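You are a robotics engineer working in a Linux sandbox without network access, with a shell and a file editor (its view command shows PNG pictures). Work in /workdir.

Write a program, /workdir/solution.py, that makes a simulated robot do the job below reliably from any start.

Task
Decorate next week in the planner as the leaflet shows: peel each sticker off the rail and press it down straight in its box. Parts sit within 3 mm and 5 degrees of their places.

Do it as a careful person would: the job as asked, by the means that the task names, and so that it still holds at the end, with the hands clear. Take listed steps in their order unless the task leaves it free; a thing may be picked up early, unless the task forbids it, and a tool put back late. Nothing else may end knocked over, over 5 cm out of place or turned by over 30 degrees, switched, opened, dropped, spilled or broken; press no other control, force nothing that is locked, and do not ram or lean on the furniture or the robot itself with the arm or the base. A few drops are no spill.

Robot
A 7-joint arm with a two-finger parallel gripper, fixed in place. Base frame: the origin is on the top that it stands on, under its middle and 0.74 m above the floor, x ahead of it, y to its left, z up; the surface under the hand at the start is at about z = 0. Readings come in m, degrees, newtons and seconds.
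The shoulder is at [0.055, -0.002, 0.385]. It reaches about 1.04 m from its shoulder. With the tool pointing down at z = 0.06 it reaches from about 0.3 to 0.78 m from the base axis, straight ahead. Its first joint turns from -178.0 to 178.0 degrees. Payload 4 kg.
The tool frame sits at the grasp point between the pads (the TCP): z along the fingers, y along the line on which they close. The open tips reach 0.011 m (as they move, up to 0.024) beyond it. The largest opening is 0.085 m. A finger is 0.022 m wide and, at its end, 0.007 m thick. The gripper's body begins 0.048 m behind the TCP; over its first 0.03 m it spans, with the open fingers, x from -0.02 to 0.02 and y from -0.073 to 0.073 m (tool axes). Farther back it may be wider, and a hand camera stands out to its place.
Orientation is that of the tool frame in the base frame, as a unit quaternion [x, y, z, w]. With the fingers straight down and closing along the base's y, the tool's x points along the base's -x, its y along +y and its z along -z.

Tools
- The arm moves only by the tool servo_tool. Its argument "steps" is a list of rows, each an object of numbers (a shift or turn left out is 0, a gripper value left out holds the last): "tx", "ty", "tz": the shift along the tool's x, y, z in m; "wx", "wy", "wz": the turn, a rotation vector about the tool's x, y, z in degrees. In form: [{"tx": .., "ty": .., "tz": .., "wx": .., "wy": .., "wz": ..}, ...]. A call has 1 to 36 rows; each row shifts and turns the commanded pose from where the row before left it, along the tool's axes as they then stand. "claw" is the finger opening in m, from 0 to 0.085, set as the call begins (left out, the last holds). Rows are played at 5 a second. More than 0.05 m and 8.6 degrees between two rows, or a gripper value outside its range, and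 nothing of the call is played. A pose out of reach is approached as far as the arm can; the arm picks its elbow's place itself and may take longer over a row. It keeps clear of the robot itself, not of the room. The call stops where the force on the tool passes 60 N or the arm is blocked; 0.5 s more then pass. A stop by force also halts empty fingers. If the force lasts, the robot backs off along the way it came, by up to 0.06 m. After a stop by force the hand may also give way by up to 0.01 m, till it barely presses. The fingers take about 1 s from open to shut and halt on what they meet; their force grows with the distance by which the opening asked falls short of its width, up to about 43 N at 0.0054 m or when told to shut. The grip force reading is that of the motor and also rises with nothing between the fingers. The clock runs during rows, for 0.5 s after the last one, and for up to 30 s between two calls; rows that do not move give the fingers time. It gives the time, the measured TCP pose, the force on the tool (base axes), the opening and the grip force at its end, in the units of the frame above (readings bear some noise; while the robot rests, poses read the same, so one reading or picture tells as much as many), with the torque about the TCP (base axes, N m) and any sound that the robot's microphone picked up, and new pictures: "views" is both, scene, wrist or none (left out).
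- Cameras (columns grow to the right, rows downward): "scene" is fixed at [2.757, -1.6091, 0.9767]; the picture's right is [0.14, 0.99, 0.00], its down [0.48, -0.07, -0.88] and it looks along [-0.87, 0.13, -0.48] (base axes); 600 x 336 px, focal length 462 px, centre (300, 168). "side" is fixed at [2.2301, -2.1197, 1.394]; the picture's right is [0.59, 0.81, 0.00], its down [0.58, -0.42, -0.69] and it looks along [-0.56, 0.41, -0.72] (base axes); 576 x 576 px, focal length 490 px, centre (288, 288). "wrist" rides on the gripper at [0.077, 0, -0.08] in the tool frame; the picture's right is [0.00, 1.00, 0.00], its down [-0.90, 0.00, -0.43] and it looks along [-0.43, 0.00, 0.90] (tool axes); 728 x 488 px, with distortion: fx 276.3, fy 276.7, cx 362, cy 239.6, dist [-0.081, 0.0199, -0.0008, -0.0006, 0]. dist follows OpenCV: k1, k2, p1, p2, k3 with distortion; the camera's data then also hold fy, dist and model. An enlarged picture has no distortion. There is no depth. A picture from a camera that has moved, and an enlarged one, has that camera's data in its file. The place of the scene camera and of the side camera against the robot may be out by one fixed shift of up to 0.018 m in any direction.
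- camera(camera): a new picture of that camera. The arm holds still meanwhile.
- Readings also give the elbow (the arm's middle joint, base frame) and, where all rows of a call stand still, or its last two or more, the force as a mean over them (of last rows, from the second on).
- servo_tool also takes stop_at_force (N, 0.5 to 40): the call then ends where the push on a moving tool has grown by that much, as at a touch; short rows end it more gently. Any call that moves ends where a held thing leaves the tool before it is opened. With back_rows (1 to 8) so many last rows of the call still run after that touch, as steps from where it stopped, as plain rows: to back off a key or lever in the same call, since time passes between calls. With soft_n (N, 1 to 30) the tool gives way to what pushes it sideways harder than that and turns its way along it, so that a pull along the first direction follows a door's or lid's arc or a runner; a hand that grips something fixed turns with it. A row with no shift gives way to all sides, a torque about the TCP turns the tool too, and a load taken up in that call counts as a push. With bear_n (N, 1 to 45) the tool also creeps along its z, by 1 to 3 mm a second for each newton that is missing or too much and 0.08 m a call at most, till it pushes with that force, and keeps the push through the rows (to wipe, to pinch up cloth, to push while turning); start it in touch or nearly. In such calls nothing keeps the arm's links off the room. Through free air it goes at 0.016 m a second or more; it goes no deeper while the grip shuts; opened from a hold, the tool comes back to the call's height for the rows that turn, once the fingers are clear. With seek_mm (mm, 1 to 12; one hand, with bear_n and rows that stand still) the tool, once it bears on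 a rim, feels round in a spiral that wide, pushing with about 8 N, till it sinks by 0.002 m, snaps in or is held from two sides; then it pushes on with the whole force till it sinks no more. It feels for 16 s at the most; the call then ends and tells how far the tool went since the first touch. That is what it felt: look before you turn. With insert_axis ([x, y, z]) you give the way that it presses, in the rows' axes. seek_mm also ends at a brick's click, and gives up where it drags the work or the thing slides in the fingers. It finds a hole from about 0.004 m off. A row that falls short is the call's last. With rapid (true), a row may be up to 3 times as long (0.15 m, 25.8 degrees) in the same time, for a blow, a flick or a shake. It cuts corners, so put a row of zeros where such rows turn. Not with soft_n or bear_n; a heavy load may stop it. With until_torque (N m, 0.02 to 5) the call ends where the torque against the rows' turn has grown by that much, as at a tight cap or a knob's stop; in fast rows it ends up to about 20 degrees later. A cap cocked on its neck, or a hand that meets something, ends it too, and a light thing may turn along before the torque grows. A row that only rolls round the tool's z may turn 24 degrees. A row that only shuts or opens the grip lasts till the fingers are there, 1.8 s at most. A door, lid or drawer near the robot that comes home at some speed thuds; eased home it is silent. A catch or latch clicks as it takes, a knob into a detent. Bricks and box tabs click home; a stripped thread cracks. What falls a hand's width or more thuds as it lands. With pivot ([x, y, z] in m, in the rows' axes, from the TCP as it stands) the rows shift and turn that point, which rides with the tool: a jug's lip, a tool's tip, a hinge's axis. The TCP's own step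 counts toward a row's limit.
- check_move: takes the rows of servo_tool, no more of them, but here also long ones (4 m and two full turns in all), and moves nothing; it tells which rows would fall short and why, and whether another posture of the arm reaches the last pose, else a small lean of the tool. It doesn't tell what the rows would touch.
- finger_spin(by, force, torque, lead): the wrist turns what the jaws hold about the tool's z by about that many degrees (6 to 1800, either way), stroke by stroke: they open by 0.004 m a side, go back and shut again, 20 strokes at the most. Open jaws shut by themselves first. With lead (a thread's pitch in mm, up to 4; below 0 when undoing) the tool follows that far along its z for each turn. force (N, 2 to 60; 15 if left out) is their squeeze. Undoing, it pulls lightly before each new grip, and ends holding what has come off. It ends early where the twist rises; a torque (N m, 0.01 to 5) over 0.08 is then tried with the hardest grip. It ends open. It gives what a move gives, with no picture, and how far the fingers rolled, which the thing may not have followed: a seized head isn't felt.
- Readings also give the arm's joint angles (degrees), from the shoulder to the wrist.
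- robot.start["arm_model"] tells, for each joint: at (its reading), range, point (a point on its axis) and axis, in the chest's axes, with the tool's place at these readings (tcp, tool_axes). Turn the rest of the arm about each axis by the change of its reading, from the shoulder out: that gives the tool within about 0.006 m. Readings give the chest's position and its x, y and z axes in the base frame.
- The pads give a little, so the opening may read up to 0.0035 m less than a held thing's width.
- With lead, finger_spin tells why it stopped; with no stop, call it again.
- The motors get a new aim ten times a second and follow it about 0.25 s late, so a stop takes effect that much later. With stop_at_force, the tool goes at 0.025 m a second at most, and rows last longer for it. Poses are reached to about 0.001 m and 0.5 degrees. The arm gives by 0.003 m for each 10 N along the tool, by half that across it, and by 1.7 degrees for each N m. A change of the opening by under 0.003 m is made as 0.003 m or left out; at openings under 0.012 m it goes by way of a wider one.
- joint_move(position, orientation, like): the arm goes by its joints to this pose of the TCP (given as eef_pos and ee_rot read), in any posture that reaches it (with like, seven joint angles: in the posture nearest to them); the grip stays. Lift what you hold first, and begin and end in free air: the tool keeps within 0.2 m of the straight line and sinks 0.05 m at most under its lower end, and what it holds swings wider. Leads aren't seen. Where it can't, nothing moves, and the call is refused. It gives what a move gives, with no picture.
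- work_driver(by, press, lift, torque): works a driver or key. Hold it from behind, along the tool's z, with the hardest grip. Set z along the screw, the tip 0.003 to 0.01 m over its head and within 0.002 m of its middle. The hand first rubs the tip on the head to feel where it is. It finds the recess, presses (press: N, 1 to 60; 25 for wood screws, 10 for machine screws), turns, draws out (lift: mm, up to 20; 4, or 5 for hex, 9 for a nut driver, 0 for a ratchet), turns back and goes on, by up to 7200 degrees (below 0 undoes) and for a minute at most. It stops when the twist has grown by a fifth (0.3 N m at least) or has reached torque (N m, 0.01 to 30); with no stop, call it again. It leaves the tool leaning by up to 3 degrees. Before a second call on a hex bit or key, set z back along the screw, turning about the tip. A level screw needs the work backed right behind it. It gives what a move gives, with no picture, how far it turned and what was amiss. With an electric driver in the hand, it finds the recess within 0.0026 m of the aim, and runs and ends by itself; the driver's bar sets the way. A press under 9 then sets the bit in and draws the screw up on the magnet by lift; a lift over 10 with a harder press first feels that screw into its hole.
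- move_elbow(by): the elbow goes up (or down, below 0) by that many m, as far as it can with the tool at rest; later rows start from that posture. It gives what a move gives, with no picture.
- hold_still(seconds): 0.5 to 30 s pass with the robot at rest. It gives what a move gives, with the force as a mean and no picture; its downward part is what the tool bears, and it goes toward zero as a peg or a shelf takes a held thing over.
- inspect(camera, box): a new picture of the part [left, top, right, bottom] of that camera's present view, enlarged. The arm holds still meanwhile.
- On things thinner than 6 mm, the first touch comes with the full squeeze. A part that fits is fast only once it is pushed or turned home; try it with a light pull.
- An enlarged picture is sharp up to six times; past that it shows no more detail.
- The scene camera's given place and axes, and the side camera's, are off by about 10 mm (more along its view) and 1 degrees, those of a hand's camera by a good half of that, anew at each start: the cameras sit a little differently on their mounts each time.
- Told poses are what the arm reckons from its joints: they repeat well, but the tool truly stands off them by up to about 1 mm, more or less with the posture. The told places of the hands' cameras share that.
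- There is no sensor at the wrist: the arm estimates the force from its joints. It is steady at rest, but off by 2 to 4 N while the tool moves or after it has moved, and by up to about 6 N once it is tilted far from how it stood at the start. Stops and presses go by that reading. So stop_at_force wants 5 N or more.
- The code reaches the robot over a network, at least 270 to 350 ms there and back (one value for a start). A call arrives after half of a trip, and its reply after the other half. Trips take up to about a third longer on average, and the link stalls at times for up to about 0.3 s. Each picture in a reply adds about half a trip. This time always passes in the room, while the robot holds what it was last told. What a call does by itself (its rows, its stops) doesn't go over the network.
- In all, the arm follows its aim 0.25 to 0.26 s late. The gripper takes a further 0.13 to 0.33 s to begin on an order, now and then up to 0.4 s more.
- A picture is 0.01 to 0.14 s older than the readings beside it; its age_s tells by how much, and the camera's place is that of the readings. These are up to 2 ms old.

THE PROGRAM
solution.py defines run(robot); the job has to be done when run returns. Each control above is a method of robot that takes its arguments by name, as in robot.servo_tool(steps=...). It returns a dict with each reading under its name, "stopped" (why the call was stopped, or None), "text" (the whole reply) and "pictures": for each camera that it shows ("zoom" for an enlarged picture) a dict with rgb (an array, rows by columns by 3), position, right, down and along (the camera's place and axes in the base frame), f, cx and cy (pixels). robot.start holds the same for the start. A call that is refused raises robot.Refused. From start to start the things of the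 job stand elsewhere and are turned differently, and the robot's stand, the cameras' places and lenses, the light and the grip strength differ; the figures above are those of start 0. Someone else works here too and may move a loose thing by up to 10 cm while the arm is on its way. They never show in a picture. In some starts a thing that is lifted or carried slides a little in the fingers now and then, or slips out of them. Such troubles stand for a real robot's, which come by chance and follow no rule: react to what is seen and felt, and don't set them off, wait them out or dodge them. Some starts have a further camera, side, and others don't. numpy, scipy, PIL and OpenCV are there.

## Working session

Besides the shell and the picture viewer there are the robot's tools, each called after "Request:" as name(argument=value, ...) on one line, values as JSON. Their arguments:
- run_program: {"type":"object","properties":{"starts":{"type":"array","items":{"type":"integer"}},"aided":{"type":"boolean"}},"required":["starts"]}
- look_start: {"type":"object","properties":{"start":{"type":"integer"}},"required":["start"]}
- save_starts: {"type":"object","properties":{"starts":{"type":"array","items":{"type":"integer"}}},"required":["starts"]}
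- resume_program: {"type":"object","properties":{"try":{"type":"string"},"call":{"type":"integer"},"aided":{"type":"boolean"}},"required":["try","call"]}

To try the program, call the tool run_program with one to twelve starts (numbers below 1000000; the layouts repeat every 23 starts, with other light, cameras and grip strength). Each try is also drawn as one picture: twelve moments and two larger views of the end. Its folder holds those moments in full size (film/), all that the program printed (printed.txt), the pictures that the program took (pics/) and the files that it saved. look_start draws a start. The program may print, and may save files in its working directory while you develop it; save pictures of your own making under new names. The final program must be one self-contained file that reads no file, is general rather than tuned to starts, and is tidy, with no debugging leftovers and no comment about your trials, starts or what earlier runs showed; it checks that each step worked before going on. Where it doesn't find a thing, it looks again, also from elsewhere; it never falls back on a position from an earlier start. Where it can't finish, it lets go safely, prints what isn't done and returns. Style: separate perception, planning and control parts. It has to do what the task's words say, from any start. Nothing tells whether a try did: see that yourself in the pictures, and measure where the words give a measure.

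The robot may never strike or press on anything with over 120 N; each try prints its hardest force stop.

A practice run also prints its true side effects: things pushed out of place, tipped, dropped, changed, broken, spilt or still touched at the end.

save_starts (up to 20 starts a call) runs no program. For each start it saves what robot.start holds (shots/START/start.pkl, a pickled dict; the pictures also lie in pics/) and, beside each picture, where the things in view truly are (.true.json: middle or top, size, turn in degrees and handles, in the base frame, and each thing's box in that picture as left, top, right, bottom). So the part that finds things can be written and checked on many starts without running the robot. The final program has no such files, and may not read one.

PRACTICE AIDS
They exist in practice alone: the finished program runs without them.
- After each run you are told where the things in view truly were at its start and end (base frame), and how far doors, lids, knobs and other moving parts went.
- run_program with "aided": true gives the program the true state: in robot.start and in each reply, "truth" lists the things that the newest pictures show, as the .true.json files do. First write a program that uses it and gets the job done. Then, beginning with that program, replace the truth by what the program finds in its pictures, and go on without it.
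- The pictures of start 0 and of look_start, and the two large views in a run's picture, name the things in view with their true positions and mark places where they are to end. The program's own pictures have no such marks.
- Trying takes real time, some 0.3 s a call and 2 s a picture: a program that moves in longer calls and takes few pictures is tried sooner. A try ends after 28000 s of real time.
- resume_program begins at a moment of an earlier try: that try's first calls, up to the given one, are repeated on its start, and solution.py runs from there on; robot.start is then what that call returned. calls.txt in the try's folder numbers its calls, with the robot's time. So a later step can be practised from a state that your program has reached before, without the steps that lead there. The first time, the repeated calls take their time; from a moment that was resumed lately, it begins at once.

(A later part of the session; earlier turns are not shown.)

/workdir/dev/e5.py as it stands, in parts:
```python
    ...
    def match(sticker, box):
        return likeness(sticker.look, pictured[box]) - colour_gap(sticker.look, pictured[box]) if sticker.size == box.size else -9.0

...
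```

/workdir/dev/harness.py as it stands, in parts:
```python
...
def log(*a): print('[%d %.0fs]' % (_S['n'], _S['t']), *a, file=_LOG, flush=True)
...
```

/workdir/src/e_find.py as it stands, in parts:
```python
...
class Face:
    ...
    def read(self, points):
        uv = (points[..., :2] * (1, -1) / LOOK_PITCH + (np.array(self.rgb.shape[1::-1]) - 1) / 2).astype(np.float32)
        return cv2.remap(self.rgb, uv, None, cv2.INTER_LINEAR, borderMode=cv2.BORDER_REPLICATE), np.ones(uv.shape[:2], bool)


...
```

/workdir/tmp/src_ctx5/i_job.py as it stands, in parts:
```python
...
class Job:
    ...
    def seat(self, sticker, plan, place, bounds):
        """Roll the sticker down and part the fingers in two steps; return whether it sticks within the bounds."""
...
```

```bash
cd /workdir; cat > dev/t50.py <<'E'
import glob,re,sys,numpy as np
def nums(s): return [float(x) for x in re.findall(r'-?\d+\.?\d*(?:e-?\d+)?',s)]
np.set_printoptions(precision=1,suppress=True,linewidth=150)
for run in sys.argv[1:]:
  rows=[]
  for d in sorted(glob.glob('/workdir/runs/%s*'%run)):
    C={}
    for l in open(d+'/mycalls.txt'):
        m=re.match(r'(\d+) servo_tool (\d+) .*?(\[.*?\]) (\[.*?\])',l)
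        if m: C[int(m[1])]=(int(m[2]),np.array(nums(m[3]))*1000,np.array(nums(m[4])))
    txt=open(d+'/log.txt').read(); yaw=np.radians(nums(re.search(r'calib .*?(\(.*?\))',txt)[1])[3]); R=np.array([[np.cos(yaw),np.sin(yaw),0],[-np.sin(yaw),np.cos(yaw),0],[0,0,1]])
    for p in txt.split('=====')[1:]:
        if p.split()[0] in ('purple','orange'): continue
        S=list(re.finditer(r'\[(\d+) \d+s\] (?:seat(\d+) \S+ (\(.*?\)|None) a(\d+)|track None)',p)); k=0
        for a,b in zip(S,S[1:]):
            if a[2] and int(a[2])<2:
                k+=1
                if (b[2] is None or int(b[2])>2) and int(b[1])==int(a[1])+2 and (b[4] is None or int(b[4])>40):
                    dy=30 if b[3] in (None,'None') else nums(b[3])[1]-nums(a[3])[1]; n=int(a[1])
                    ease=C[n-1][0]==2 and run!='029'; j=n-1-ease; 
                    i=j
                    while C[i][0]==2: i-=1
                    rows.append((abs(dy)>2,d[-7:].replace('start',''),p.split()[0],n,k,dy,j-i,R@(C[j][1]-C[i-1][1]),R@(C[j][2]-C[i-1][2]),R@(C[n-1][1]-C[j][1]),R@(C[n+1][1]-C[n-1][1])))
  print(run,len(rows),sum(r[0] for r in rows))
  for r in rows:
    if r[0]: print('  %s %s %d try%d dy%.1f x%d'%r[1:7],'desc',r[7],'dF',r[8],'ease',r[9],'open',r[10])
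  g=[r for r in rows if not r[0]]
  print('  good tries',np.bincount([r[4] for r in g]),'extra',np.bincount([r[6] for r in g]),*['%s+-%s'%(np.mean([r[i] for r in g],0),np.std([r[i] for r in g],0)) for i in (7,8,9,10)])
E
python3 dev/t50.py 029 030
```

```text
Traceback (most recent call last):
  File "/workdir/dev/t50.py", line 23, in <module>
    rows.append((abs(dy)>2,d[-7:].replace('start',''),p.split()[0],n,k,dy,j-i,R@(C[j][1]-C[i-1][1]),R@(C[j][2]-C[i-1][2]),R@(C[n-1][1]-C[j][1]),R@(C[n+1][1]-C[n-1][1])))
                                                                                         ~^^^^^
KeyError: 42
```

```bash
cd /workdir; wc -l src/*.py; cat src/build.sh; cat tmp/x.py
```

```text
  100 src/a_head.py
   77 src/b_things.py
   79 src/c_view.py
  227 src/d_search.py
  266 src/e_find.py
  164 src/f_arm.py
  207 src/g_plan.py
  125 src/h_hand.py
  325 src/i_job.py
 1570 total
#!/bin/bash
# build.sh [dev] [extra.py]
cd /workdir; cat src/[a-y]_*.py > solution.py
if [ "$1" = dev ]; then cat dev/harness.py >> solution.py; [ -n "$2" ] && cat $2 >> solution.py; fi
python3 -m py_compile solution.py && wc -l solution.py
CAP = 5400
```

```bash
cd /workdir; cat src/g_plan.py src/h_hand.py
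```

```text
# The wrist camera's place in the tool frame, and a direction from it in which nothing hides the view.
CAMERA_IN_TOOL = np.array([0.077, 0.0, -0.08])
CLEAR_SIGHT = np.array([-0.14, 0.0, 0.99])


def sighting(rotation, point, distance):
    """The tool pose of this orientation from which the camera sees a point at that distance."""
    return frame(rotation, np.asarray(point) - rotation @ (CAMERA_IN_TOOL + CLEAR_SIGHT * distance))


def plan_view(room, posture, point, distance, direction, across=None):
    """A posture near the given one from which the camera sees a point, as near as can be to a wished
    direction of sight and with the picture's long side along a wished axis; or None."""
    options = []
    for tilt, swing, roll in itertools.product((0, 15, 30, 45, 60), range(0, 360, 30), range(0, 360, 20)):
        if tilt == 0 and swing:
            continue
        rotation = (turn("z", swing) @ turn("y", 180 - tilt) @ turn("z", roll))[:3, :3]
        pose = sighting(rotation, point, distance)
        if room.model.reach_strain(pose) < 1:
            off_sight = np.degrees(np.arccos(np.clip(rotation @ CLEAR_SIGHT @ direction, -1, 1)))
            off_axis = 0 if across is None else np.degrees(np.arccos(min(abs(rotation[:, 1] @ across), 1)))
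            options.append(((off_sight + 0.7 * off_axis) / 40, pose))
    best = (np.inf, None)
    for cost, pose in sorted(options, key=lambda option: option[0]):
        if cost > best[0]:
            break
        for candidate in room.model.postures(pose):
            strain = room.model.strain(candidate)
            total = cost + strain + np.abs(candidate - posture).max() / 400
            if strain < 1 and total < best[0] and room.gap(candidate) > 0.03:
                best = (total, candidate)
    return best[1]


def middle_slope(tilt, far):
    """The slope of a springy strip's middle piece between a held piece and a far piece that rests on its edge."""
    middle = far
    for _ in range(8):
        a, b = np.cos(np.radians([middle, far]))
        middle = (tilt * b + far * (a + b)) / (a + 2 * b)
    return middle


class Hold:
    """A way to pinch a sticker by one end and to roll it off the rail and onto the page.

    The sticker is taken as a strip that runs along y from the held end and bends in three stiff pieces.
    heading: the strip's turn against the sticker; skew: the fingers' turn against the strip, in its plane;
    side: on which side of the fingers the camera is.
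    """

    LOOSE, PARTED = 0.005, 0.013  # openings of the fingers: to see whether the sticker stays, and to let it go
    HOVER = 8.0  # a slope of the far piece at which its glue does not yet touch

    def __init__(self, size, heading, skew, side):
        self.strip, self.skew = turn("z", heading), skew
        self.width, self.length = size if size == TALL else size[::-1]
        self.piece = self.length / 3
        self.bend = -self.piece / 2
        along = np.array([np.sin(np.radians(skew)), np.cos(np.radians(skew)), 0])
        across = side * np.array([along[1], -along[0], 0])
        pad = (np.linspace(-1, 1, 45)[:, None, None] * PAD_HALF_WIDTH * across
               - np.linspace(0, 0.035, 71)[:, None] * along).reshape(-1, 3)
        y = self.bend - 0.006 - pad[:, 1].max()
        if size == TALL:  # the pinched patch is centred on the end piece
            x = -pad[pad[:, 1] + y > -self.length / 2, 0].mean()
        else:  # it lies on the part of the end piece that stands out over the rail's edge
            front = -np.sign(heading)
            x = front * (0.005 - (front * pad[:, 0]).min())
            y = min(y, self.bend - 0.010 - pad[np.abs(pad[:, 0] + x) < self.width / 2, 1].max())
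        self.grip = frame(np.column_stack([across, np.cross(along, across), along]), (x, y, 0) - TIP_REACH * along)

    def opening(self, tilt):
        """The opening with which fingers at this tilt pass over and under the flat end piece."""
        return 2 * (self.piece * np.sin(np.radians(tilt)) + 0.004)

    def pose(self, place, tilt, along=0.0, up=0.0):
        """The tool pose with the held piece tilted about the first bend, and that bend shifted from its flat place."""
        return place @ self.strip @ shift(0, self.bend + along, up) @ turn("x", -tilt) @ shift(0, -self.bend) @ self.grip

    def bent(self, place, tilt, middle, far, height=0.0):
        """The tool pose with the pieces at these slopes and the far edge that high over its place."""
        slopes = np.radians([middle, far])
        return self.pose(place, tilt, self.piece * (2 - np.cos(slopes).sum()), self.piece * np.sin(slopes).sum() + height)

    def hanging(self, place, tilt, height):
        return self.bent(place, tilt, tilt, tilt, height)

    def rolling(self, place, tilt):
        """Tool poses from the first touch of the far edge till the far piece hovers."""
        return [self.bent(place, tilt, middle_slope(tilt, far), far) for far in np.linspace(tilt, self.HOVER, 7)]

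    def seating(self, place, tilt):
        """Tool poses from there till all but the held piece lies flat."""
        return ([self.bent(place, tilt, middle_slope(tilt, far), far) for far in (self.HOVER, self.HOVER / 2)]
                + [self.bent(place, tilt, middle, 0) for middle in np.linspace(middle_slope(tilt, 0), 0, 4)])

    def before(self, place, tilt):
        """The tool pose in front of the rail from which the open fingers slide over the sticker's end."""
        return shift(*(place[:3, :3] @ (0, -0.013 if self.length == TALL[1] else -0.02, 0))) @ self.pose(place, tilt)

    def leaving(self, place, tilt):
        """Tool poses that draw the parted fingers off the sticker's end, and then up."""
        return [self.pose(place, tilt, -1.25 * self.piece, up) for up in (0.002, 0.06)]

    def slack(self, tilt):
        """How far the sticker slides out of the fingers as they shut on it at this tilt."""
        return shift(*apply(self.strip, (0, 0.0085 * np.sin(np.radians(tilt)) ** 4, 0)))

    def lying(self, points):
        """Which points of the sticker's frame lie on the page, clear of the fingers, while the end is held."""
        return apply(inverse(self.strip), points)[..., 1] > self.bend + 0.3 * self.piece

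    def dab_points(self):
        """Two points on each piece in the sticker's frame, from the far edge to the held end."""
        return [apply(self.strip, (side * (-1) ** i * self.width / 4, (1 - i) * self.piece, 0))
                for i in range(3) for side in (-1, 1)]


@dataclass
class Plan:
    hold: Hold
    pick_tilt: float
    lay_tilt: float
    posture: np.ndarray = None  # at the first pose of the legs

    def legs(self, source, target):
        """The main tool poses from the rail, or with no source from the air, to the page, each with the fingers' opening."""
        hold, pick, lay, legs = self.hold, self.pick_tilt, self.lay_tilt, []
        if source is not None:
            before = hold.before(source, pick)
            legs += [(pose, hold.opening(pick)) for pose in (shift(z=0.05) @ before, before, hold.pose(source, pick))]
            legs += [(hold.hanging(source, pick, 0.025), 0.0)]
        legs += [(pose, 0.0) for pose in (hold.hanging(target, lay, 0.08), hold.hanging(target, lay, 0.0), hold.pose(target, lay))]
        return legs + [(pose, hold.PARTED) for pose in hold.leaving(target, lay)]


def holds_for(size, tried=()):
    """(cost, hold) for the ways to pinch a sticker of this size. The plainer and the less tried, the cheaper;
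    a skew that brings the camera down toward the page costs more."""
    if size == TALL:
        holds = [(skew / 120, Hold(size, 0, side * skew, side))
                 for skew in (0, 8, 15, 18, 21, 25, 30, 38, 45, 50, 55, 60) for side in (1, -1)]
    else:
        holds = [(abs(skew - 8) / 120 + (side != end) * skew / 40, Hold(size, 90 * end, end * skew, side))
                 for skew in (4, 8, 14, 22, 32, 44) for end in (1, -1) for side in (1, -1) if side == end or skew < 10]
    return [(cost + 0.3 * sum(np.allclose(hold.grip, other.grip) for other in tried), hold) for cost, hold in holds]


def plans_for(size, holds):
    """(cost, plan) for the ways to carry a sticker with these (cost, hold)s."""
    if size == TALL:
        picks = [(0.0, 35), (0.15, 45), (0.15, 26), (0.4, 55), (0.4, 18)]
        lays = [(0.0, 68), (0.2, 76), (0.3, 62), (0.45, 84)]
    else:
        picks = [(0.0, 35), (0.15, 45), (0.1, 26), (0.25, 18)]
        lays = [(0.0, 64), (0.1, 72), (0.15, 56), (0.35, 50), (0.25, 80), (0.4, 86)]
    return [(a + b + c, Plan(hold, pick, lay)) for (a, hold), (b, pick), (c, lay) in itertools.product(holds, picks, lays)]


def plan_sticker(room, posture, source, target, plans):
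    """The plan with which the arm can best bring a sticker from the rail to its box, or None."""
    options = []
    for cost, plan in plans:
        legs = plan.legs(source, target)
        strain = max(room.model.reach_strain(goal) for goal, _ in legs)
        if strain < 1:
            options.append((cost + strain, cost, plan, legs))
    best = (np.inf, None)
    for least, cost, plan, legs in sorted(options, key=lambda option: option[0]):
        if least > best[0] - 0.05:
            break
        for candidate in room.model.postures(legs[0][0]):
            known = cost + np.abs(candidate - posture).max() / 2000
            total = known + room.rate(candidate, legs, min(1.0, best[0] - known))
            if total < best[0]:
                best, plan.posture = (total, plan), candidate
    return best[1]


def dab_pose(rotation, point):
    """The tool pose of this orientation with the lowest part of the shut fingertips on a point."""
    corners = np.array([(x, y, TIP_REACH) for x in (-PAD_HALF_WIDTH, PAD_HALF_WIDTH) for y in (-0.0065, 0.0065)]) @ rotation.T
    weights = np.exp((corners[:, 2].min() - corners[:, 2]) / 0.001)
    return frame(rotation, point - weights @ corners / weights.sum())


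def plan_dabs(room, posture, hold, place):
    """A posture from which the camera sees a lying sticker and the shut fingers can go on to press it down,
    as upright as can be; or None."""
    outward = np.cross(place[:3, 3] - room.model.shoulder, (0, 0, 1))
    outward /= np.linalg.norm(outward)
    best = (np.inf, None)
    for lean, spin in itertools.product((0, 10, -10, 20, 30, 40), (0, 180)):
        if abs(lean) / 40 > best[0]:
            break
        rotation = (nudge(np.r_[0, 0, 0, outward * np.radians(lean)]) @ place @ hold.strip @ turn("z", spin) @ turn("x", 180))[:3, :3]
        dabs = [dab_pose(rotation, point) for point in apply(place, hold.dab_points())]
        legs = [(pose, 0.0) for pose in [shift(z=0.02) @ dabs[0]] + dabs]
        for candidate in room.model.postures(sighting(rotation, place[:3, 3], 0.17)):
            cost = abs(lean) / 40 + np.abs(candidate - posture).max() / 1000 + room.rate(candidate, legs)
            if cost < best[0]:
                best = (cost, candidate)
    return best[1]


# ======================================================================================================
# Control
# ======================================================================================================

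class Trouble(Exception):
    """A step has not worked."""


class Hand:
    """The arm with its gripper and camera, commanded by tool poses."""

    ROWS_PER_CALL = 36
    NEAR = (0.003, 2.0)  # distance and angle within which a pose counts as reached

    def __init__(self, robot):
        self.robot, self.reading = robot, robot.start
        self.model, self.mount = ArmModel(robot.start), Mount()
        self.aim = self.pose

    @property
    def pose(self):
        return frame(Rotation.from_quat(self.reading["ee_rot"]).as_matrix(), self.reading["eef_pos"])

    @property
    def posture(self):
        return np.array(self.reading["joint angles"], float)

    @property
    def opening(self):
        return float(self.reading["finger_gap"])

    @property
    def holds(self):
        """Whether the shut fingers have a sticker between them."""
        return 0.0002 <= self.opening < 0.003

    def _play(self, poses, **options):
        """Play one row per pose; return whether the call ran to its end."""
        rows = []
        for start, end in zip([self.aim] + poses, poses):
            step = inverse(start) @ end
            values = np.r_[step[:3, 3], Rotation.from_matrix(step[:3, :3]).as_rotvec(degrees=True)]
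            rows.append(dict(zip(("tx", "ty", "tz", "wx", "wy", "wz"), values.tolist())))
        return self._take(self.robot.servo_tool(steps=rows, **options), poses[-1])

    def _take(self, reading, goal):
        """Take in a move's reply. Only a stop for a change of what is held leaves the move to be taken up again."""
        self.reading, stop = reading, reading["stopped"]
        self.aim = self.pose if stop else goal
        if stop and "left the tool" not in stop:
            raise Trouble("something is in the arm's way")
        return not stop

    def _follow(self, goals, step, **options):
        poses = subdivide(self.aim, goals, step, 7)
        for _ in range(4 + len(poses) // self.ROWS_PER_CALL):
            part, poses = poses[:self.ROWS_PER_CALL], poses[self.ROWS_PER_CALL:]
            if not self._play(part, **options):
                nearest = int(np.argmin([np.dot(apart(self.pose, pose), (1, 0.002)) for pose in part]))
                poses = subdivide(self.aim, part[min(nearest + 1, len(part) - 1):] + poses, step, 7)
            if not poses:
                return
        raise Trouble("the arm keeps stopping")

    def move(self, goals, step=0.03, **options):
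        """Go through tool poses along straight lines."""
        self._follow(goals, step, **options)
        if not within(inverse(self.pose) @ self.aim, self.NEAR):
            self._play([self.aim] * 5)
            if not within(inverse(self.pose) @ self.aim, self.NEAR):
                raise Trouble("the arm does not reach a pose")

    def press(self, goals, give):
        """Go through tool poses, the last in touch with the page, and on down till the arm gives by so much.
        The arm's spring tells a light push better than its force reading does."""
        for spare in (0.0017, 0.0037, 0.0057):
            deep = shift(z=-give - spare) @ goals[-1]
            self._follow(goals + [deep, deep] if spare < 0.002 else [deep, deep], 0.005)
            if self.pose[2, 3] - deep[2, 3] > give:
                return
        raise Trouble("the page is not felt where it should be")

    def ease(self):
        """Take the push off the page, but stay in touch with it."""
        self._play([shift(z=self.pose[2, 3] - self.aim[2, 3] - 0.0005) @ self.aim] * 2)

    def rise(self, height):
        """Go straight up to a height, or as far toward it as the arm reaches."""
        climb = height - self.aim[2, 3]
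        if climb > 0:
            self._follow([shift(z=climb) @ self.aim], 0.02)

    def travel(self, room, posture):
        """Go through free air to a posture."""
        route = room.route(self.posture, posture)
        if route is None:
            raise Trouble("there is no free way for the arm")
        for _ in range(len(route) + 8):
            goal = self.model.forward(route[0])[0]
            try:
                reading = self.robot.joint_move(position=goal[:3, 3].tolist(), like=route[0].tolist(),
                                                orientation=Rotation.from_matrix(goal[:3, :3]).as_quat().tolist())
            except self.robot.Refused:
                route.insert(0, (self.posture + route[0]) / 2)
                continue
            if self._take(reading, goal):
                route.pop(0)
            if not route:
                return
        raise Trouble("the arm does not get along its way")

    def grip(self, opening):
        self._play([self.aim] * 3, claw=opening)

    def look(self, point=None, span=0.0):
        """A new view from the wrist camera; with a point, an enlarged one of the span around it."""
        picture = self.robot.camera(camera="wrist")["pictures"]["wrist"]
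        view = View(picture, self.mount, self.pose, self.opening)
        if point is None:
            return view
        middle, half = view.pixels(np.asarray(point)), span / 2 / view.pixel_size(point)
        box = np.clip([middle - half, middle + half], 0, view.rgb.shape[1::-1]).astype(int).ravel().tolist()
        return View(self.robot.inspect(camera="wrist", box=box)["pictures"]["zoom"], self.mount, self.pose, self.opening)
```

```bash
cd /workdir; cat src/i_job.py src/f_arm.py
```

```text
DOWN = np.array([0.0, 0.0, -1.0])


def slanted(pose, heading, slant):
    """A downward direction, slanted toward a heading in the given frame."""
    return (pose @ turn("z", heading) @ turn("y", -slant))[:3, :3] @ DOWN


class Job:
    SAFE_HEIGHT = 0.42
    GUARD_FORCE = 12.0
    SEAT_GIVE, DAB_GIVE = 0.0018, 0.006  # how far the arm gives: about 4 N and 12 N
    # Distances and angles from its box: for a sticker to be let go (try by try), what that may add, and when it is done.
    LET_GO, SETTLING, DONE = [(0.0015, 2.5), (0.0017, 2.8), (0.002, 3.2)], (0.0005, 1.0), (0.003, 5.0)

    def __init__(self, robot):
        self.hand = Hand(robot)
        self.failures = (Trouble, robot.Refused)
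        self.start_pictures = robot.start["pictures"]
        self.page = self.rail = None
        self.pictured = {}  # the leaflet's faces by box
        self.on_rail, self.on_page = [], []
        self.results = {}  # by box: how far its sticker lies from it

    @property
    def filled(self):
        return [sticker.box for sticker in self.on_page]

    def room(self, without=None):
        return Room(self.hand.model, self.page, self.rail, [sticker for sticker in self.on_rail if sticker is not without])

    def view_from(self, point, distance, direction, across=None, near=None, span=None):
        """Take the camera to see a point and look; None if the arm cannot."""
        room = self.room()
        posture = plan_view(room, self.hand.posture if near is None else near, point, distance, direction, across)
        if posture is None:
            return None
        self.hand.travel(room, posture)
        return self.hand.look() if span is None else self.hand.look(point, span)

    # -------------------------------------------------------------------------------------------- survey

    def search_spots(self):
        """Frames over which to look for the planner, the likeliest first."""
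        if self.page is not None:
            return [self.page @ level(x, y, 0, yaw) for x, y, yaw in ((0, 0.04, 0), (0.1, 0, 20), (-0.1, 0, -20), (0, 0.1, 45))]
        hand, guesses = self.hand, []
        for name, picture in self.start_pictures.items():
            view = View(picture, None, hand.model.tool, hand.opening) if name == "wrist" else View(picture)
            score, guess = guess_planner(view, (0.4, 0.0), 0.7)
            guesses.append((score - 0.2 * (name == "scene"), guess))
        around = [turn("z", heading) @ level(0.5, 0, PAGE_HEIGHT, 90) for heading in (0, -45, 45, -75, 75)]
        return [guess for _, guess in sorted(guesses, key=lambda item: -item[0])] + around

    def overlook(self):
        """Find the planner and the rail from high above."""
        spots = self.search_spots()
        self.hand.rise(self.SAFE_HEIGHT if self.page is None else 0.2)
        for spot in spots:
            view = self.view_from(spot[:3, 3], 0.5, DOWN, spot[:3, 0])
            page = view and spot_planner(view, spot[:2, 3], self.filled)
            if page is None:
                continue
            page = flattened(page, PAGE_HEIGHT if self.page is None else self.page[2, 3])
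            guess = page @ RAIL_FROM_PLANNER
            rail = find_rail(view, guess)
            if rail is None:
                view = self.view_from(guess[:3, 3], 0.45, DOWN, guess[:3, 0])
                rail = view and find_rail(view, guess)
            if rail is not None:
                self.page, self.rail = page, rail
                return
        raise Trouble("the planner and the rail are not found")

    def get_bearings(self):
        """Find the planner and the rail anew, as they may have been moved."""
        self.overlook()
        view = self.view_from(self.page[:3, 3], 0.3, DOWN, self.page[:3, 0])
        page = view and find_planner(view, self.page, self.filled)[0]
        if page is not None:
            self.page = flattened(page, self.page[2, 3])

    def calibrate_camera(self):
        """Learn how the wrist camera sits from views of the pages from several sides."""
        for _ in range(3):
            self.overlook()
            all_marks = []
            for i in range(5):
                across = (self.page @ turn("z", 45 * i))[:3, 0]
                view = self.view_from(self.page[:3, 3], 0.26, slanted(self.page, 144 * i, 25), across)
                marks = view and find_planner(view, self.page, self.filled)[1]
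                if marks:
                    all_marks.append(marks)
            if len(all_marks) >= 4:
                values, page, misfit = calibrate(all_marks, self.page)
                if misfit < 0.002:
                    self.hand.mount.values, self.page = values, page
                    return
        raise Trouble("the views of the planner do not agree")

    def study_leaflet(self, attempt):
        """Read the leaflet; each attempt begins from another side."""
        middle = flattened(self.rail @ shift(0, LEAFLET_BEHIND_RAIL), LEAFLET_MIDDLE_HEIGHT)
        sides = [(0.42, 90, 50), (0.5, 70, 35), (0.5, 110, 35), (0.55, 90, 20)]
        for distance, heading, slant in np.roll(sides, -attempt, 0):
            view = self.view_from(middle[:3, 3], distance, slanted(middle, heading, slant), middle[:3, 0])
            face = view and find_leaflet(view, self.rail)
            pictured = None if face is None else read_leaflet(view, face)
            if pictured:
                self.pictured = pictured
                return
        raise Trouble("the leaflet cannot be read")

    def study_rail(self):
        """Find the stickers on the rail and their boxes; return whether the two match one to one."""
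        wanted = {box: face for box, face in self.pictured.items() if box not in self.filled}
        found, left = [], list(wanted)
        for x, distance in ((-0.17, 0.32), (0.17, 0.32), (0.0, 0.4), (0.26, 0.28), (-0.26, 0.28)):
            view = self.view_from(apply(self.rail, (x, 0, 0)), distance, DOWN, self.rail[:3, 0])
            for sticker in find_stickers(view, self.rail) if view else []:
                if all(apart(sticker.place, other.place)[0] > 0.02 for other in found):
                    found.append(sticker)
            left = assign_boxes(found, wanted)
            if not left:
                break
        self.on_rail = found
        return not left and all(sticker.box for sticker in found)

    def survey(self):
        self.calibrate_camera()
        for attempt in range(3):
            self.get_bearings()
            self.study_leaflet(attempt)
            if self.study_rail():
                return

    # ------------------------------------------------------------------------------------------ one sticker

    def peel(self, sticker, tried):
        """Pinch a sticker's end and roll it off the rail; return the plan for it."""
        hand, seat = self.hand, self.rail @ sticker.place
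        plan = plan_sticker(self.room(without=sticker), hand.posture, seat, self.page @ sticker.box.place,
                            plans_for(sticker.size, holds_for(sticker.size, tried)))
        if plan is None:
            raise Trouble("the arm has no way to carry it")
        hold, tilt = plan.hold, plan.pick_tilt
        view = self.view_from(seat[:3, 3], 0.2, DOWN, near=plan.posture, span=0.11)
        source, look = find_on_rail(view, self.rail, sticker) if view else (None, None)
        if source is None:
            raise Trouble("it is not where it was on the rail")
        sticker.look = look
        before = hold.before(source, tilt)
        hand.travel(self.room(), plan.posture)
        try:
            for pose in (shift(z=0.05) @ before, before):
                hand.move([pose], 0.01, stop_at_force=self.GUARD_FORCE, claw=hold.opening(tilt))
                if not is_on_rail(hand.look(), source, sticker):
                    raise Trouble("it has moved")
            tried.append(hold)
            hand.move([hold.pose(source, tilt)], 0.005, stop_at_force=self.GUARD_FORCE)
        except self.failures:
            hand.move([shift(z=max(hand.pose[2, 3] - before[2, 3], 0)) @ before, shift(z=0.05) @ before], 0.01)
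            raise
        hand.grip(0.0)
        try:
            self.roll_up(hold, source, tilt, 0.025)
        except self.failures:
            hand.rise(0.18)
        if not hand.holds:
            raise Trouble("the fingers are empty")
        self.on_rail.remove(sticker)
        return plan

    def roll_up(self, hold, place, tilt, height):
        """Roll a held sticker off what it lies on."""
        path = hold.rolling(place, tilt) + hold.seating(place, tilt)
        self.hand.move([pose for pose in path[::-1] if pose[2, 3] > self.hand.pose[2, 3]] + [hold.hanging(place, tilt, height)], 0.006)

    def track(self, view, sticker):
        """The planner's frame in a view from near a sticker's box."""
        page = track_planner(view, self.page, self.filled + [sticker.box])
        if page is None:
            raise Trouble("the planner is not where it was")
        self.page = flattened(page, self.page[2, 3])
        return page

    def measure(self, sticker, part=everything):
        """Look how a sticker lies against its box."""
        view = self.hand.look()
        error = offset_in_box(view, self.track(view, sticker), sticker, self.filled, part)
        if error is None:
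            raise Trouble("it is not seen in its box")
        return error

    def let_go(self, sticker, hold, bounds):
        """Part the fingers in two steps; return whether the sticker stays within the bounds."""
        for opening in (hold.LOOSE, hold.PARTED):
            self.hand.grip(opening)
            if not within(self.measure(sticker, hold.lying), np.add(bounds, self.SETTLING)):
                return False
        return True

    def lay(self, sticker, plan, all_bounds):
        """Roll the held sticker into its box, and again till it lies within the bounds of that try; then draw
        the fingers off it. If it never lies well, they keep it."""
        hand, hold, tilt = self.hand, plan.hold, plan.lay_tilt
        hand.move([hold.hanging(self.page @ sticker.box.place, tilt, 0.08)], 0.045)
        self.track(hand.look(), sticker)
        place = self.page @ sticker.box.place @ inverse(hold.slack(plan.pick_tilt))
        hand.move([hold.hanging(place, tilt, 0.006)] + hold.rolling(place, tilt)[:1])
        try:
            hand.move(hold.rolling(place, tilt), 0.006)
            for bounds in all_bounds:
                hand.press(hold.seating(place, tilt), self.SEAT_GIVE)
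                hand.ease()
                error = self.measure(sticker, hold.lying)
                if within(error, bounds) and self.let_go(sticker, hold, bounds):
                    break
                true_place = inverse(self.page) @ place @ inverse(error)
                hand.grip(0.0)
                hand.move(hold.seating(place, tilt)[::-1] + hold.rolling(place, tilt)[:3:-1], 0.003)
                self.track(hand.look(), sticker)
                place = self.page @ true_place
                hand.move(hold.rolling(place, tilt)[4:], 0.003)
            else:
                raise Trouble("it does not stay in its box")
        except self.failures:
            hand.grip(0.0)
            self.roll_up(hold, place, tilt, 0.08)
            raise
        away, above = hold.leaving(place, tilt)
        hand.move([away], 0.003)
        hand.move([above])

    def put_in_box(self, sticker, plan):
        """Lay the held sticker, starting over while it is still in the fingers. The last try lets it go however it lies."""
        for attempt, all_bounds in enumerate([self.LET_GO] * 3 + [self.LET_GO + [(1.0, 180.0)]]):
            try:
                if attempt:
                    plan = self.return_to_box(sticker, plan)
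                self.lay(sticker, plan, all_bounds)
            except self.failures as trouble:
                print(f"{sticker.box.name}: {trouble}")
            self.hand.grip(0.0)
            if not self.hand.holds:
                return
        raise Trouble(f"the sticker for {sticker.box.name} stays in the fingers")

    def return_to_box(self, sticker, former):
        """Find the planner anew and bring the held sticker over its box; return the plan for laying it."""
        self.get_bearings()
        room = self.room()
        plans = [(cost, plan) for cost, plan in plans_for(sticker.size, [(0.0, former.hold)]) if plan.pick_tilt == former.pick_tilt]
        plan = plan_sticker(room, self.hand.posture, None, self.page @ sticker.box.place, plans)
        if plan is None:
            raise Trouble("the arm has no way to lay it")
        self.hand.travel(room, plan.posture)
        return plan

    def press_down(self, sticker, hold):
        """Press each piece of the lying sticker with the shut fingers, and see where it ends."""
        hand, room = self.hand, self.room()
        posture = plan_dabs(room, hand.posture, hold, self.page @ sticker.box.place)
        if posture is None:
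            raise Trouble("the arm cannot press it")
        hand.travel(room, posture)
        lookout, error = hand.aim, self.measure(sticker)
        dabs = [dab_pose(lookout[:3, :3], point) for point in apply(self.page @ sticker.box.place @ error, hold.dab_points())]
        hand.move([shift(z=0.02) @ dabs[0], shift(z=0.005) @ dabs[0]])
        for last, dab in zip(dabs[:1] + dabs, dabs):
            hand.press([shift(z=0.005) @ last, shift(z=0.005) @ dab, dab], self.DAB_GIVE)
        hand.move([dabs[-1], shift(z=0.02) @ dabs[-1], lookout])
        self.results[sticker.box] = self.measure(sticker)

    def make_fast(self, sticker, hold):
        for attempt in range(3):
            try:
                if attempt:
                    self.get_bearings()
                return self.press_down(sticker, hold)
            except self.failures as trouble:
                print(f"{sticker.box.name}: {trouble}")

    # ------------------------------------------------------------------------------------------- all stickers

    def decorate(self):
        """Do the tall stickers first, as they are in the way of the fingers that take the wide ones."""
        self.survey()
        failed, tried = dict.fromkeys(self.pictured, 0), {box: [] for box in self.pictured}
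        while waiting := [sticker for sticker in self.on_rail if sticker.box and failed[sticker.box] < 4]:
            sticker = min(waiting, key=lambda sticker: failed[sticker.box] + 1.5 * (sticker.size == WIDE))
            try:
                plan = self.peel(sticker, tried[sticker.box])
            except self.failures as trouble:
                print(f"{sticker.box.name}: {trouble}")
                failed[sticker.box] += 1
                self.get_bearings()
                self.study_rail()
                continue
            self.put_in_box(sticker, plan)
            self.on_page.append(sticker)
            self.make_fast(sticker, plan.hold)

    def stand_clear(self):
        self.hand.grip(0.04)
        self.hand.rise(0.25)

    def report(self):
        undone = [box.name for box in self.pictured if box not in self.results or not within(self.results[box], self.DONE)]
        if not self.pictured:
            print("Not done: no sticker is placed.")
        else:
            print("Not done: " + ", ".join(undone) if undone else f"Done: all {len(self.pictured)} stickers are in their boxes.")


def run(robot):
    job = Job(robot)
    for step in (job.decorate, job.stand_clear):
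        try:
            step()
        except job.failures as trouble:
            print("Stopped:", trouble)
    job.report()


# ======================================================================================================
# Planning
# ======================================================================================================

class ArmModel:
    """The arm's kinematics. Postures are in degrees."""

    def __init__(self, start):
        model, axes = start["arm_model"], np.array(start["chest axes"]).T
        self.home = np.array(model["at"], float)
        self.limits = np.array(model["range"], float)
        self.points = np.array(model["point"]) @ axes.T + start["chest position"]
        self.axes = np.array(model["axis"]) @ axes.T
        self.axes /= np.linalg.norm(self.axes, axis=1)[:, None]
        self.tool = frame(Rotation.from_quat(start["ee_rot"]).as_matrix(), start["eef_pos"])
        self.shoulder, elbow, wrist = self.points[[1, 3, 5]]
        self.upper_arm, self.forearm = np.linalg.norm(elbow - self.shoulder), np.linalg.norm(wrist - elbow)
        self.wrist_in_tool = apply(inverse(self.tool), wrist)

    def forward(self, posture):
        """The tool's frame, and a point on each joint's axis with its direction."""
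        steps = Rotation.from_rotvec(self.axes * (posture - self.home)[:, None], degrees=True).as_matrix()
        rotation, origin, points, axes = np.eye(3), np.zeros(3), np.zeros((7, 3)), np.zeros((7, 3))
        for i, step in enumerate(steps):
            points[i], axes[i] = rotation @ self.points[i] + origin, rotation @ self.axes[i]
            rotation = rotation @ step
            origin = points[i] - rotation @ self.points[i]
        return frame(rotation, origin) @ self.tool, points, axes

    def solve(self, goal, posture):
        """The posture near the given one that reaches a goal, whatever the joints' ranges; or None."""
        for _ in range(40):
            tool, points, axes = self.forward(posture)
            error = np.r_[goal[:3, 3] - tool[:3, 3], 0.3 * Rotation.from_matrix(goal[:3, :3] @ tool[:3, :3].T).as_rotvec()]
            if np.linalg.norm(error) < 5e-4:
                return posture
            jacobian = np.vstack([np.cross(axes, tool[:3, 3] - points).T, 0.3 * axes.T])
            step = jacobian.T @ np.linalg.solve(jacobian @ jacobian.T + 1e-4 * np.eye(6), error)
            posture = posture + np.degrees(step * min(1, 0.5 / np.abs(step).max()))
        return None

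    def elbow_bend(self, goal):
        a, b = self.upper_arm, self.forearm
        span = np.linalg.norm(apply(goal, self.wrist_in_tool) - self.shoulder)
        return float(np.degrees(np.arccos(np.clip((span * span - a * a - b * b) / (2 * a * b), -1, 1))))

    def reach_strain(self, goal):
        """The strain that a pose puts on the elbow, however the other joints stand."""
        bend = self.elbow_bend(goal)
        return max(0.0, (40 - bend) / 22, (bend - self.limits[3, 1] + 20) / 16)

    def postures(self, goal):
        """The two postures with the elbow up that reach a goal, one for each way of the wrist."""
        if self.reach_strain(goal) > 1:
            return []
        wrist = apply(goal, self.wrist_in_tool) - self.shoulder
        a, b, c = self.upper_arm, self.forearm, np.linalg.norm(wrist)
        lean = np.arccos(wrist[2] / c) - np.arccos((a * a + c * c - b * b) / (2 * a * c))
        posture = np.array([np.degrees(np.arctan2(wrist[1], wrist[0])), np.degrees(lean), 0, self.elbow_bend(goal), 0, 0, 0])
        for _ in range(2):  # aim the tool by the wrist's three joints
            tool, _, axes = self.forward(posture)
            along, across = np.sign(axes[6] @ tool[:3, 2]) * goal[:3, 2], np.cross(axes[5], axes[4])
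            posture[4] += np.degrees(np.arctan2(along @ np.cross(axes[4], across), along @ across))
            posture[5] = np.degrees(np.arccos(np.clip(along @ axes[4], -1, 1)))
            tool, _, axes = self.forward(posture)
            posture[6] += np.degrees(np.arctan2(np.cross(tool[:3, 0], goal[:3, 0]) @ axes[6], tool[:3, 0] @ goal[:3, 0]))
        posture = self.solve(goal, posture)
        if posture is None:
            return []
        flipped = posture * (1, 1, 1, 1, 1, -1, 1) + (0, 0, 0, 0, 180, 0, 180)
        return [(way + 180) % 360 - 180 for way in (posture, flipped)]

    def strain(self, posture):
        """0 for an easy posture, 1 for one that is as near to a joint's end as is wise."""
        room = np.minimum(posture - self.limits[:, 0], self.limits[:, 1] - posture).min()
        return max(0.0, (20 - room) / 16, (40 - posture[3]) / 22, 0.3 * (1 - abs(posture[5]) / 20))


class Room:
    """What the arm must keep clear of, as boxes."""

    # Spheres (x, y, z, radius) in the tool frame around the gripper's body, the wrist and the camera.
    BULK = np.array([(0, 0, -0.11, 0.045), (0, 0, -0.15, 0.048), (0, 0, -0.2, 0.052), (0, 0, -0.26, 0.055),
                     (0.075, -0.03, -0.095, 0.025), (0.075, 0.03, -0.095, 0.025), (0.06, 0, -0.14, 0.045)])
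    LEAFLET_TOP = 0.28

    def __init__(self, model, page=None, rail=None, stickers=()):
        self.model = model
        base = shift(*(model.points[0, :2] - (0.06, 0)))
        spans = [(base, (-0.1, -0.135, 0), (0.125, 0.216, 0.105)),  # the robot's stand
                 (base, (-0.08, 0.13, 0), (-0.01, 0.2, 1.5)),  # the post on it
                 (base, (-1, -2, 0), (-0.16, 2, 2))]  # the wall behind it
        if page is None:
            spans.append((np.eye(4), (-2, -2, -1), (2, 2, self.LEAFLET_TOP)))
        else:
            spans += [(page, (-2, -2, -1), (2, 2, -0.003)),
                      (page, (-SPIRAL_HALF_WIDTH, -0.115, -1), (SPIRAL_HALF_WIDTH, 0.115, 0.01)),
                      (page, (-0.009, -0.115, -1), (0.009, 0.115, SPIRAL_RISE)),
                      (rail, (-RAIL_HALF_LENGTH, 0, -1), (RAIL_HALF_LENGTH, RAIL_DEPTH, 0)),
                      (rail, (-0.36, RAIL_DEPTH + 0.035, -1), (0.36, 0.5, self.LEAFLET_TOP - rail[2, 3])),
                      (rail, (-2, 0.36, -1), (2, 2, 2))]  # the wall behind the leaflet
            spans += [(rail @ sticker.place, (-sticker.size[0] / 2, -sticker.size[1] / 2, -0.002),
                       (sticker.size[0] / 2, sticker.size[1] / 2, 0.002)) for sticker in stickers]
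        self.frames = np.array([inverse(pose @ shift(*np.add(low, high) / 2)) for pose, low, high in spans])
        self.halves = np.array([np.subtract(high, low) / 2 for _, low, high in spans])
        self.fingers = {}

    def _distance(self, points):
        local = np.einsum("bij,pj->bpi", self.frames[:, :3, :3], points) + self.frames[:, None, :3, 3]
        beyond = np.abs(local) - self.halves[:, None]
        return (np.linalg.norm(np.maximum(beyond, 0), axis=-1) + np.minimum(beyond.max(-1), 0)).min(0)

    def gap(self, posture, opening=0.0):
        """The least distance between the arm and the room, or between the hand and the arm."""
        if opening not in self.fingers:
            self.fingers[opening] = np.vstack([np.linspace(block[:4], block[4:], 7).reshape(-1, 3)
                                               for block in gripper_blocks(opening)])
        tool, joints, _ = self.model.forward(posture)
        hand = apply(tool, np.vstack([self.fingers[opening], self.BULK[:, :3]]))
        radii = np.r_[np.zeros(len(self.fingers[opening])), self.BULK[:, 3]]
        forearm = np.linspace(joints[3], joints[5], 5)
        trunk = np.vstack([np.linspace(joints[1] - (0, 0, 0.28), joints[1], 6), np.linspace(joints[1], joints[3], 7)])
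        own = np.linalg.norm(hand[:, None] - trunk, axis=-1).min(1) - radii - 0.07
        return float(min((self._distance(hand) - radii).min(), self._distance(forearm).min() - 0.06, own.min()))

    def rate(self, posture, legs, limit=1.0):
        """The greatest strain along straight moves through (goal, opening) legs; infinite if they fail."""
        worst, pose = self.model.strain(posture), self.model.forward(posture)[0]
        for goal, opening in legs:
            for pose in subdivide(pose, [goal], 0.06, 15):
                posture = self.model.solve(pose, posture)
                if posture is None or self.gap(posture, opening) < 0.001:
                    return np.inf
                worst = max(worst, self.model.strain(posture))
                if worst > limit:
                    return np.inf
        return worst

    def route(self, start, goal):
        """Postures through which the joints can go from one posture to another in free air, or None."""
        def raised(posture, share):
            return posture + share * (np.array([0, 10, 0, 75, 0, 0, 0]) - posture) * (0, 1, 1, 1, 0, 0, 0)

        def sweep(a, b):
            return np.linspace(a, b, 2 + int(np.abs(b - a).max() / 5))

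        def detours():
            yield []
            for share in (0.2, 0.4, 0.7, 1.0):
                yield [raised(start, share), raised(goal, share)]
            chance, (low, high) = np.random.default_rng(0), (self.model.limits + (5, -5)).T
            for spread in np.linspace(0.3, 1.0, 300):
                yield [np.clip(raised(end, chance.uniform(0, spread)) + spread * chance.normal(0, (35, 15, 0, 20, 40, 30, 40)), low, high)
                       for end in (start, goal)]

        least = min(0.04, self.gap(start) - 0.004, self.gap(goal) - 0.004)
        for detour in detours():
            stops = [start, *detour, goal]
            if all(self.gap(posture) > least for posture in itertools.chain(detour, *map(sweep, stops, stops[1:]))):
                return [posture for a, b in zip(stops, stops[1:])
                        for posture in np.linspace(a, b, 2 + int(np.abs(b - a)[:6].max() / 60))[1:]]
        return None
```

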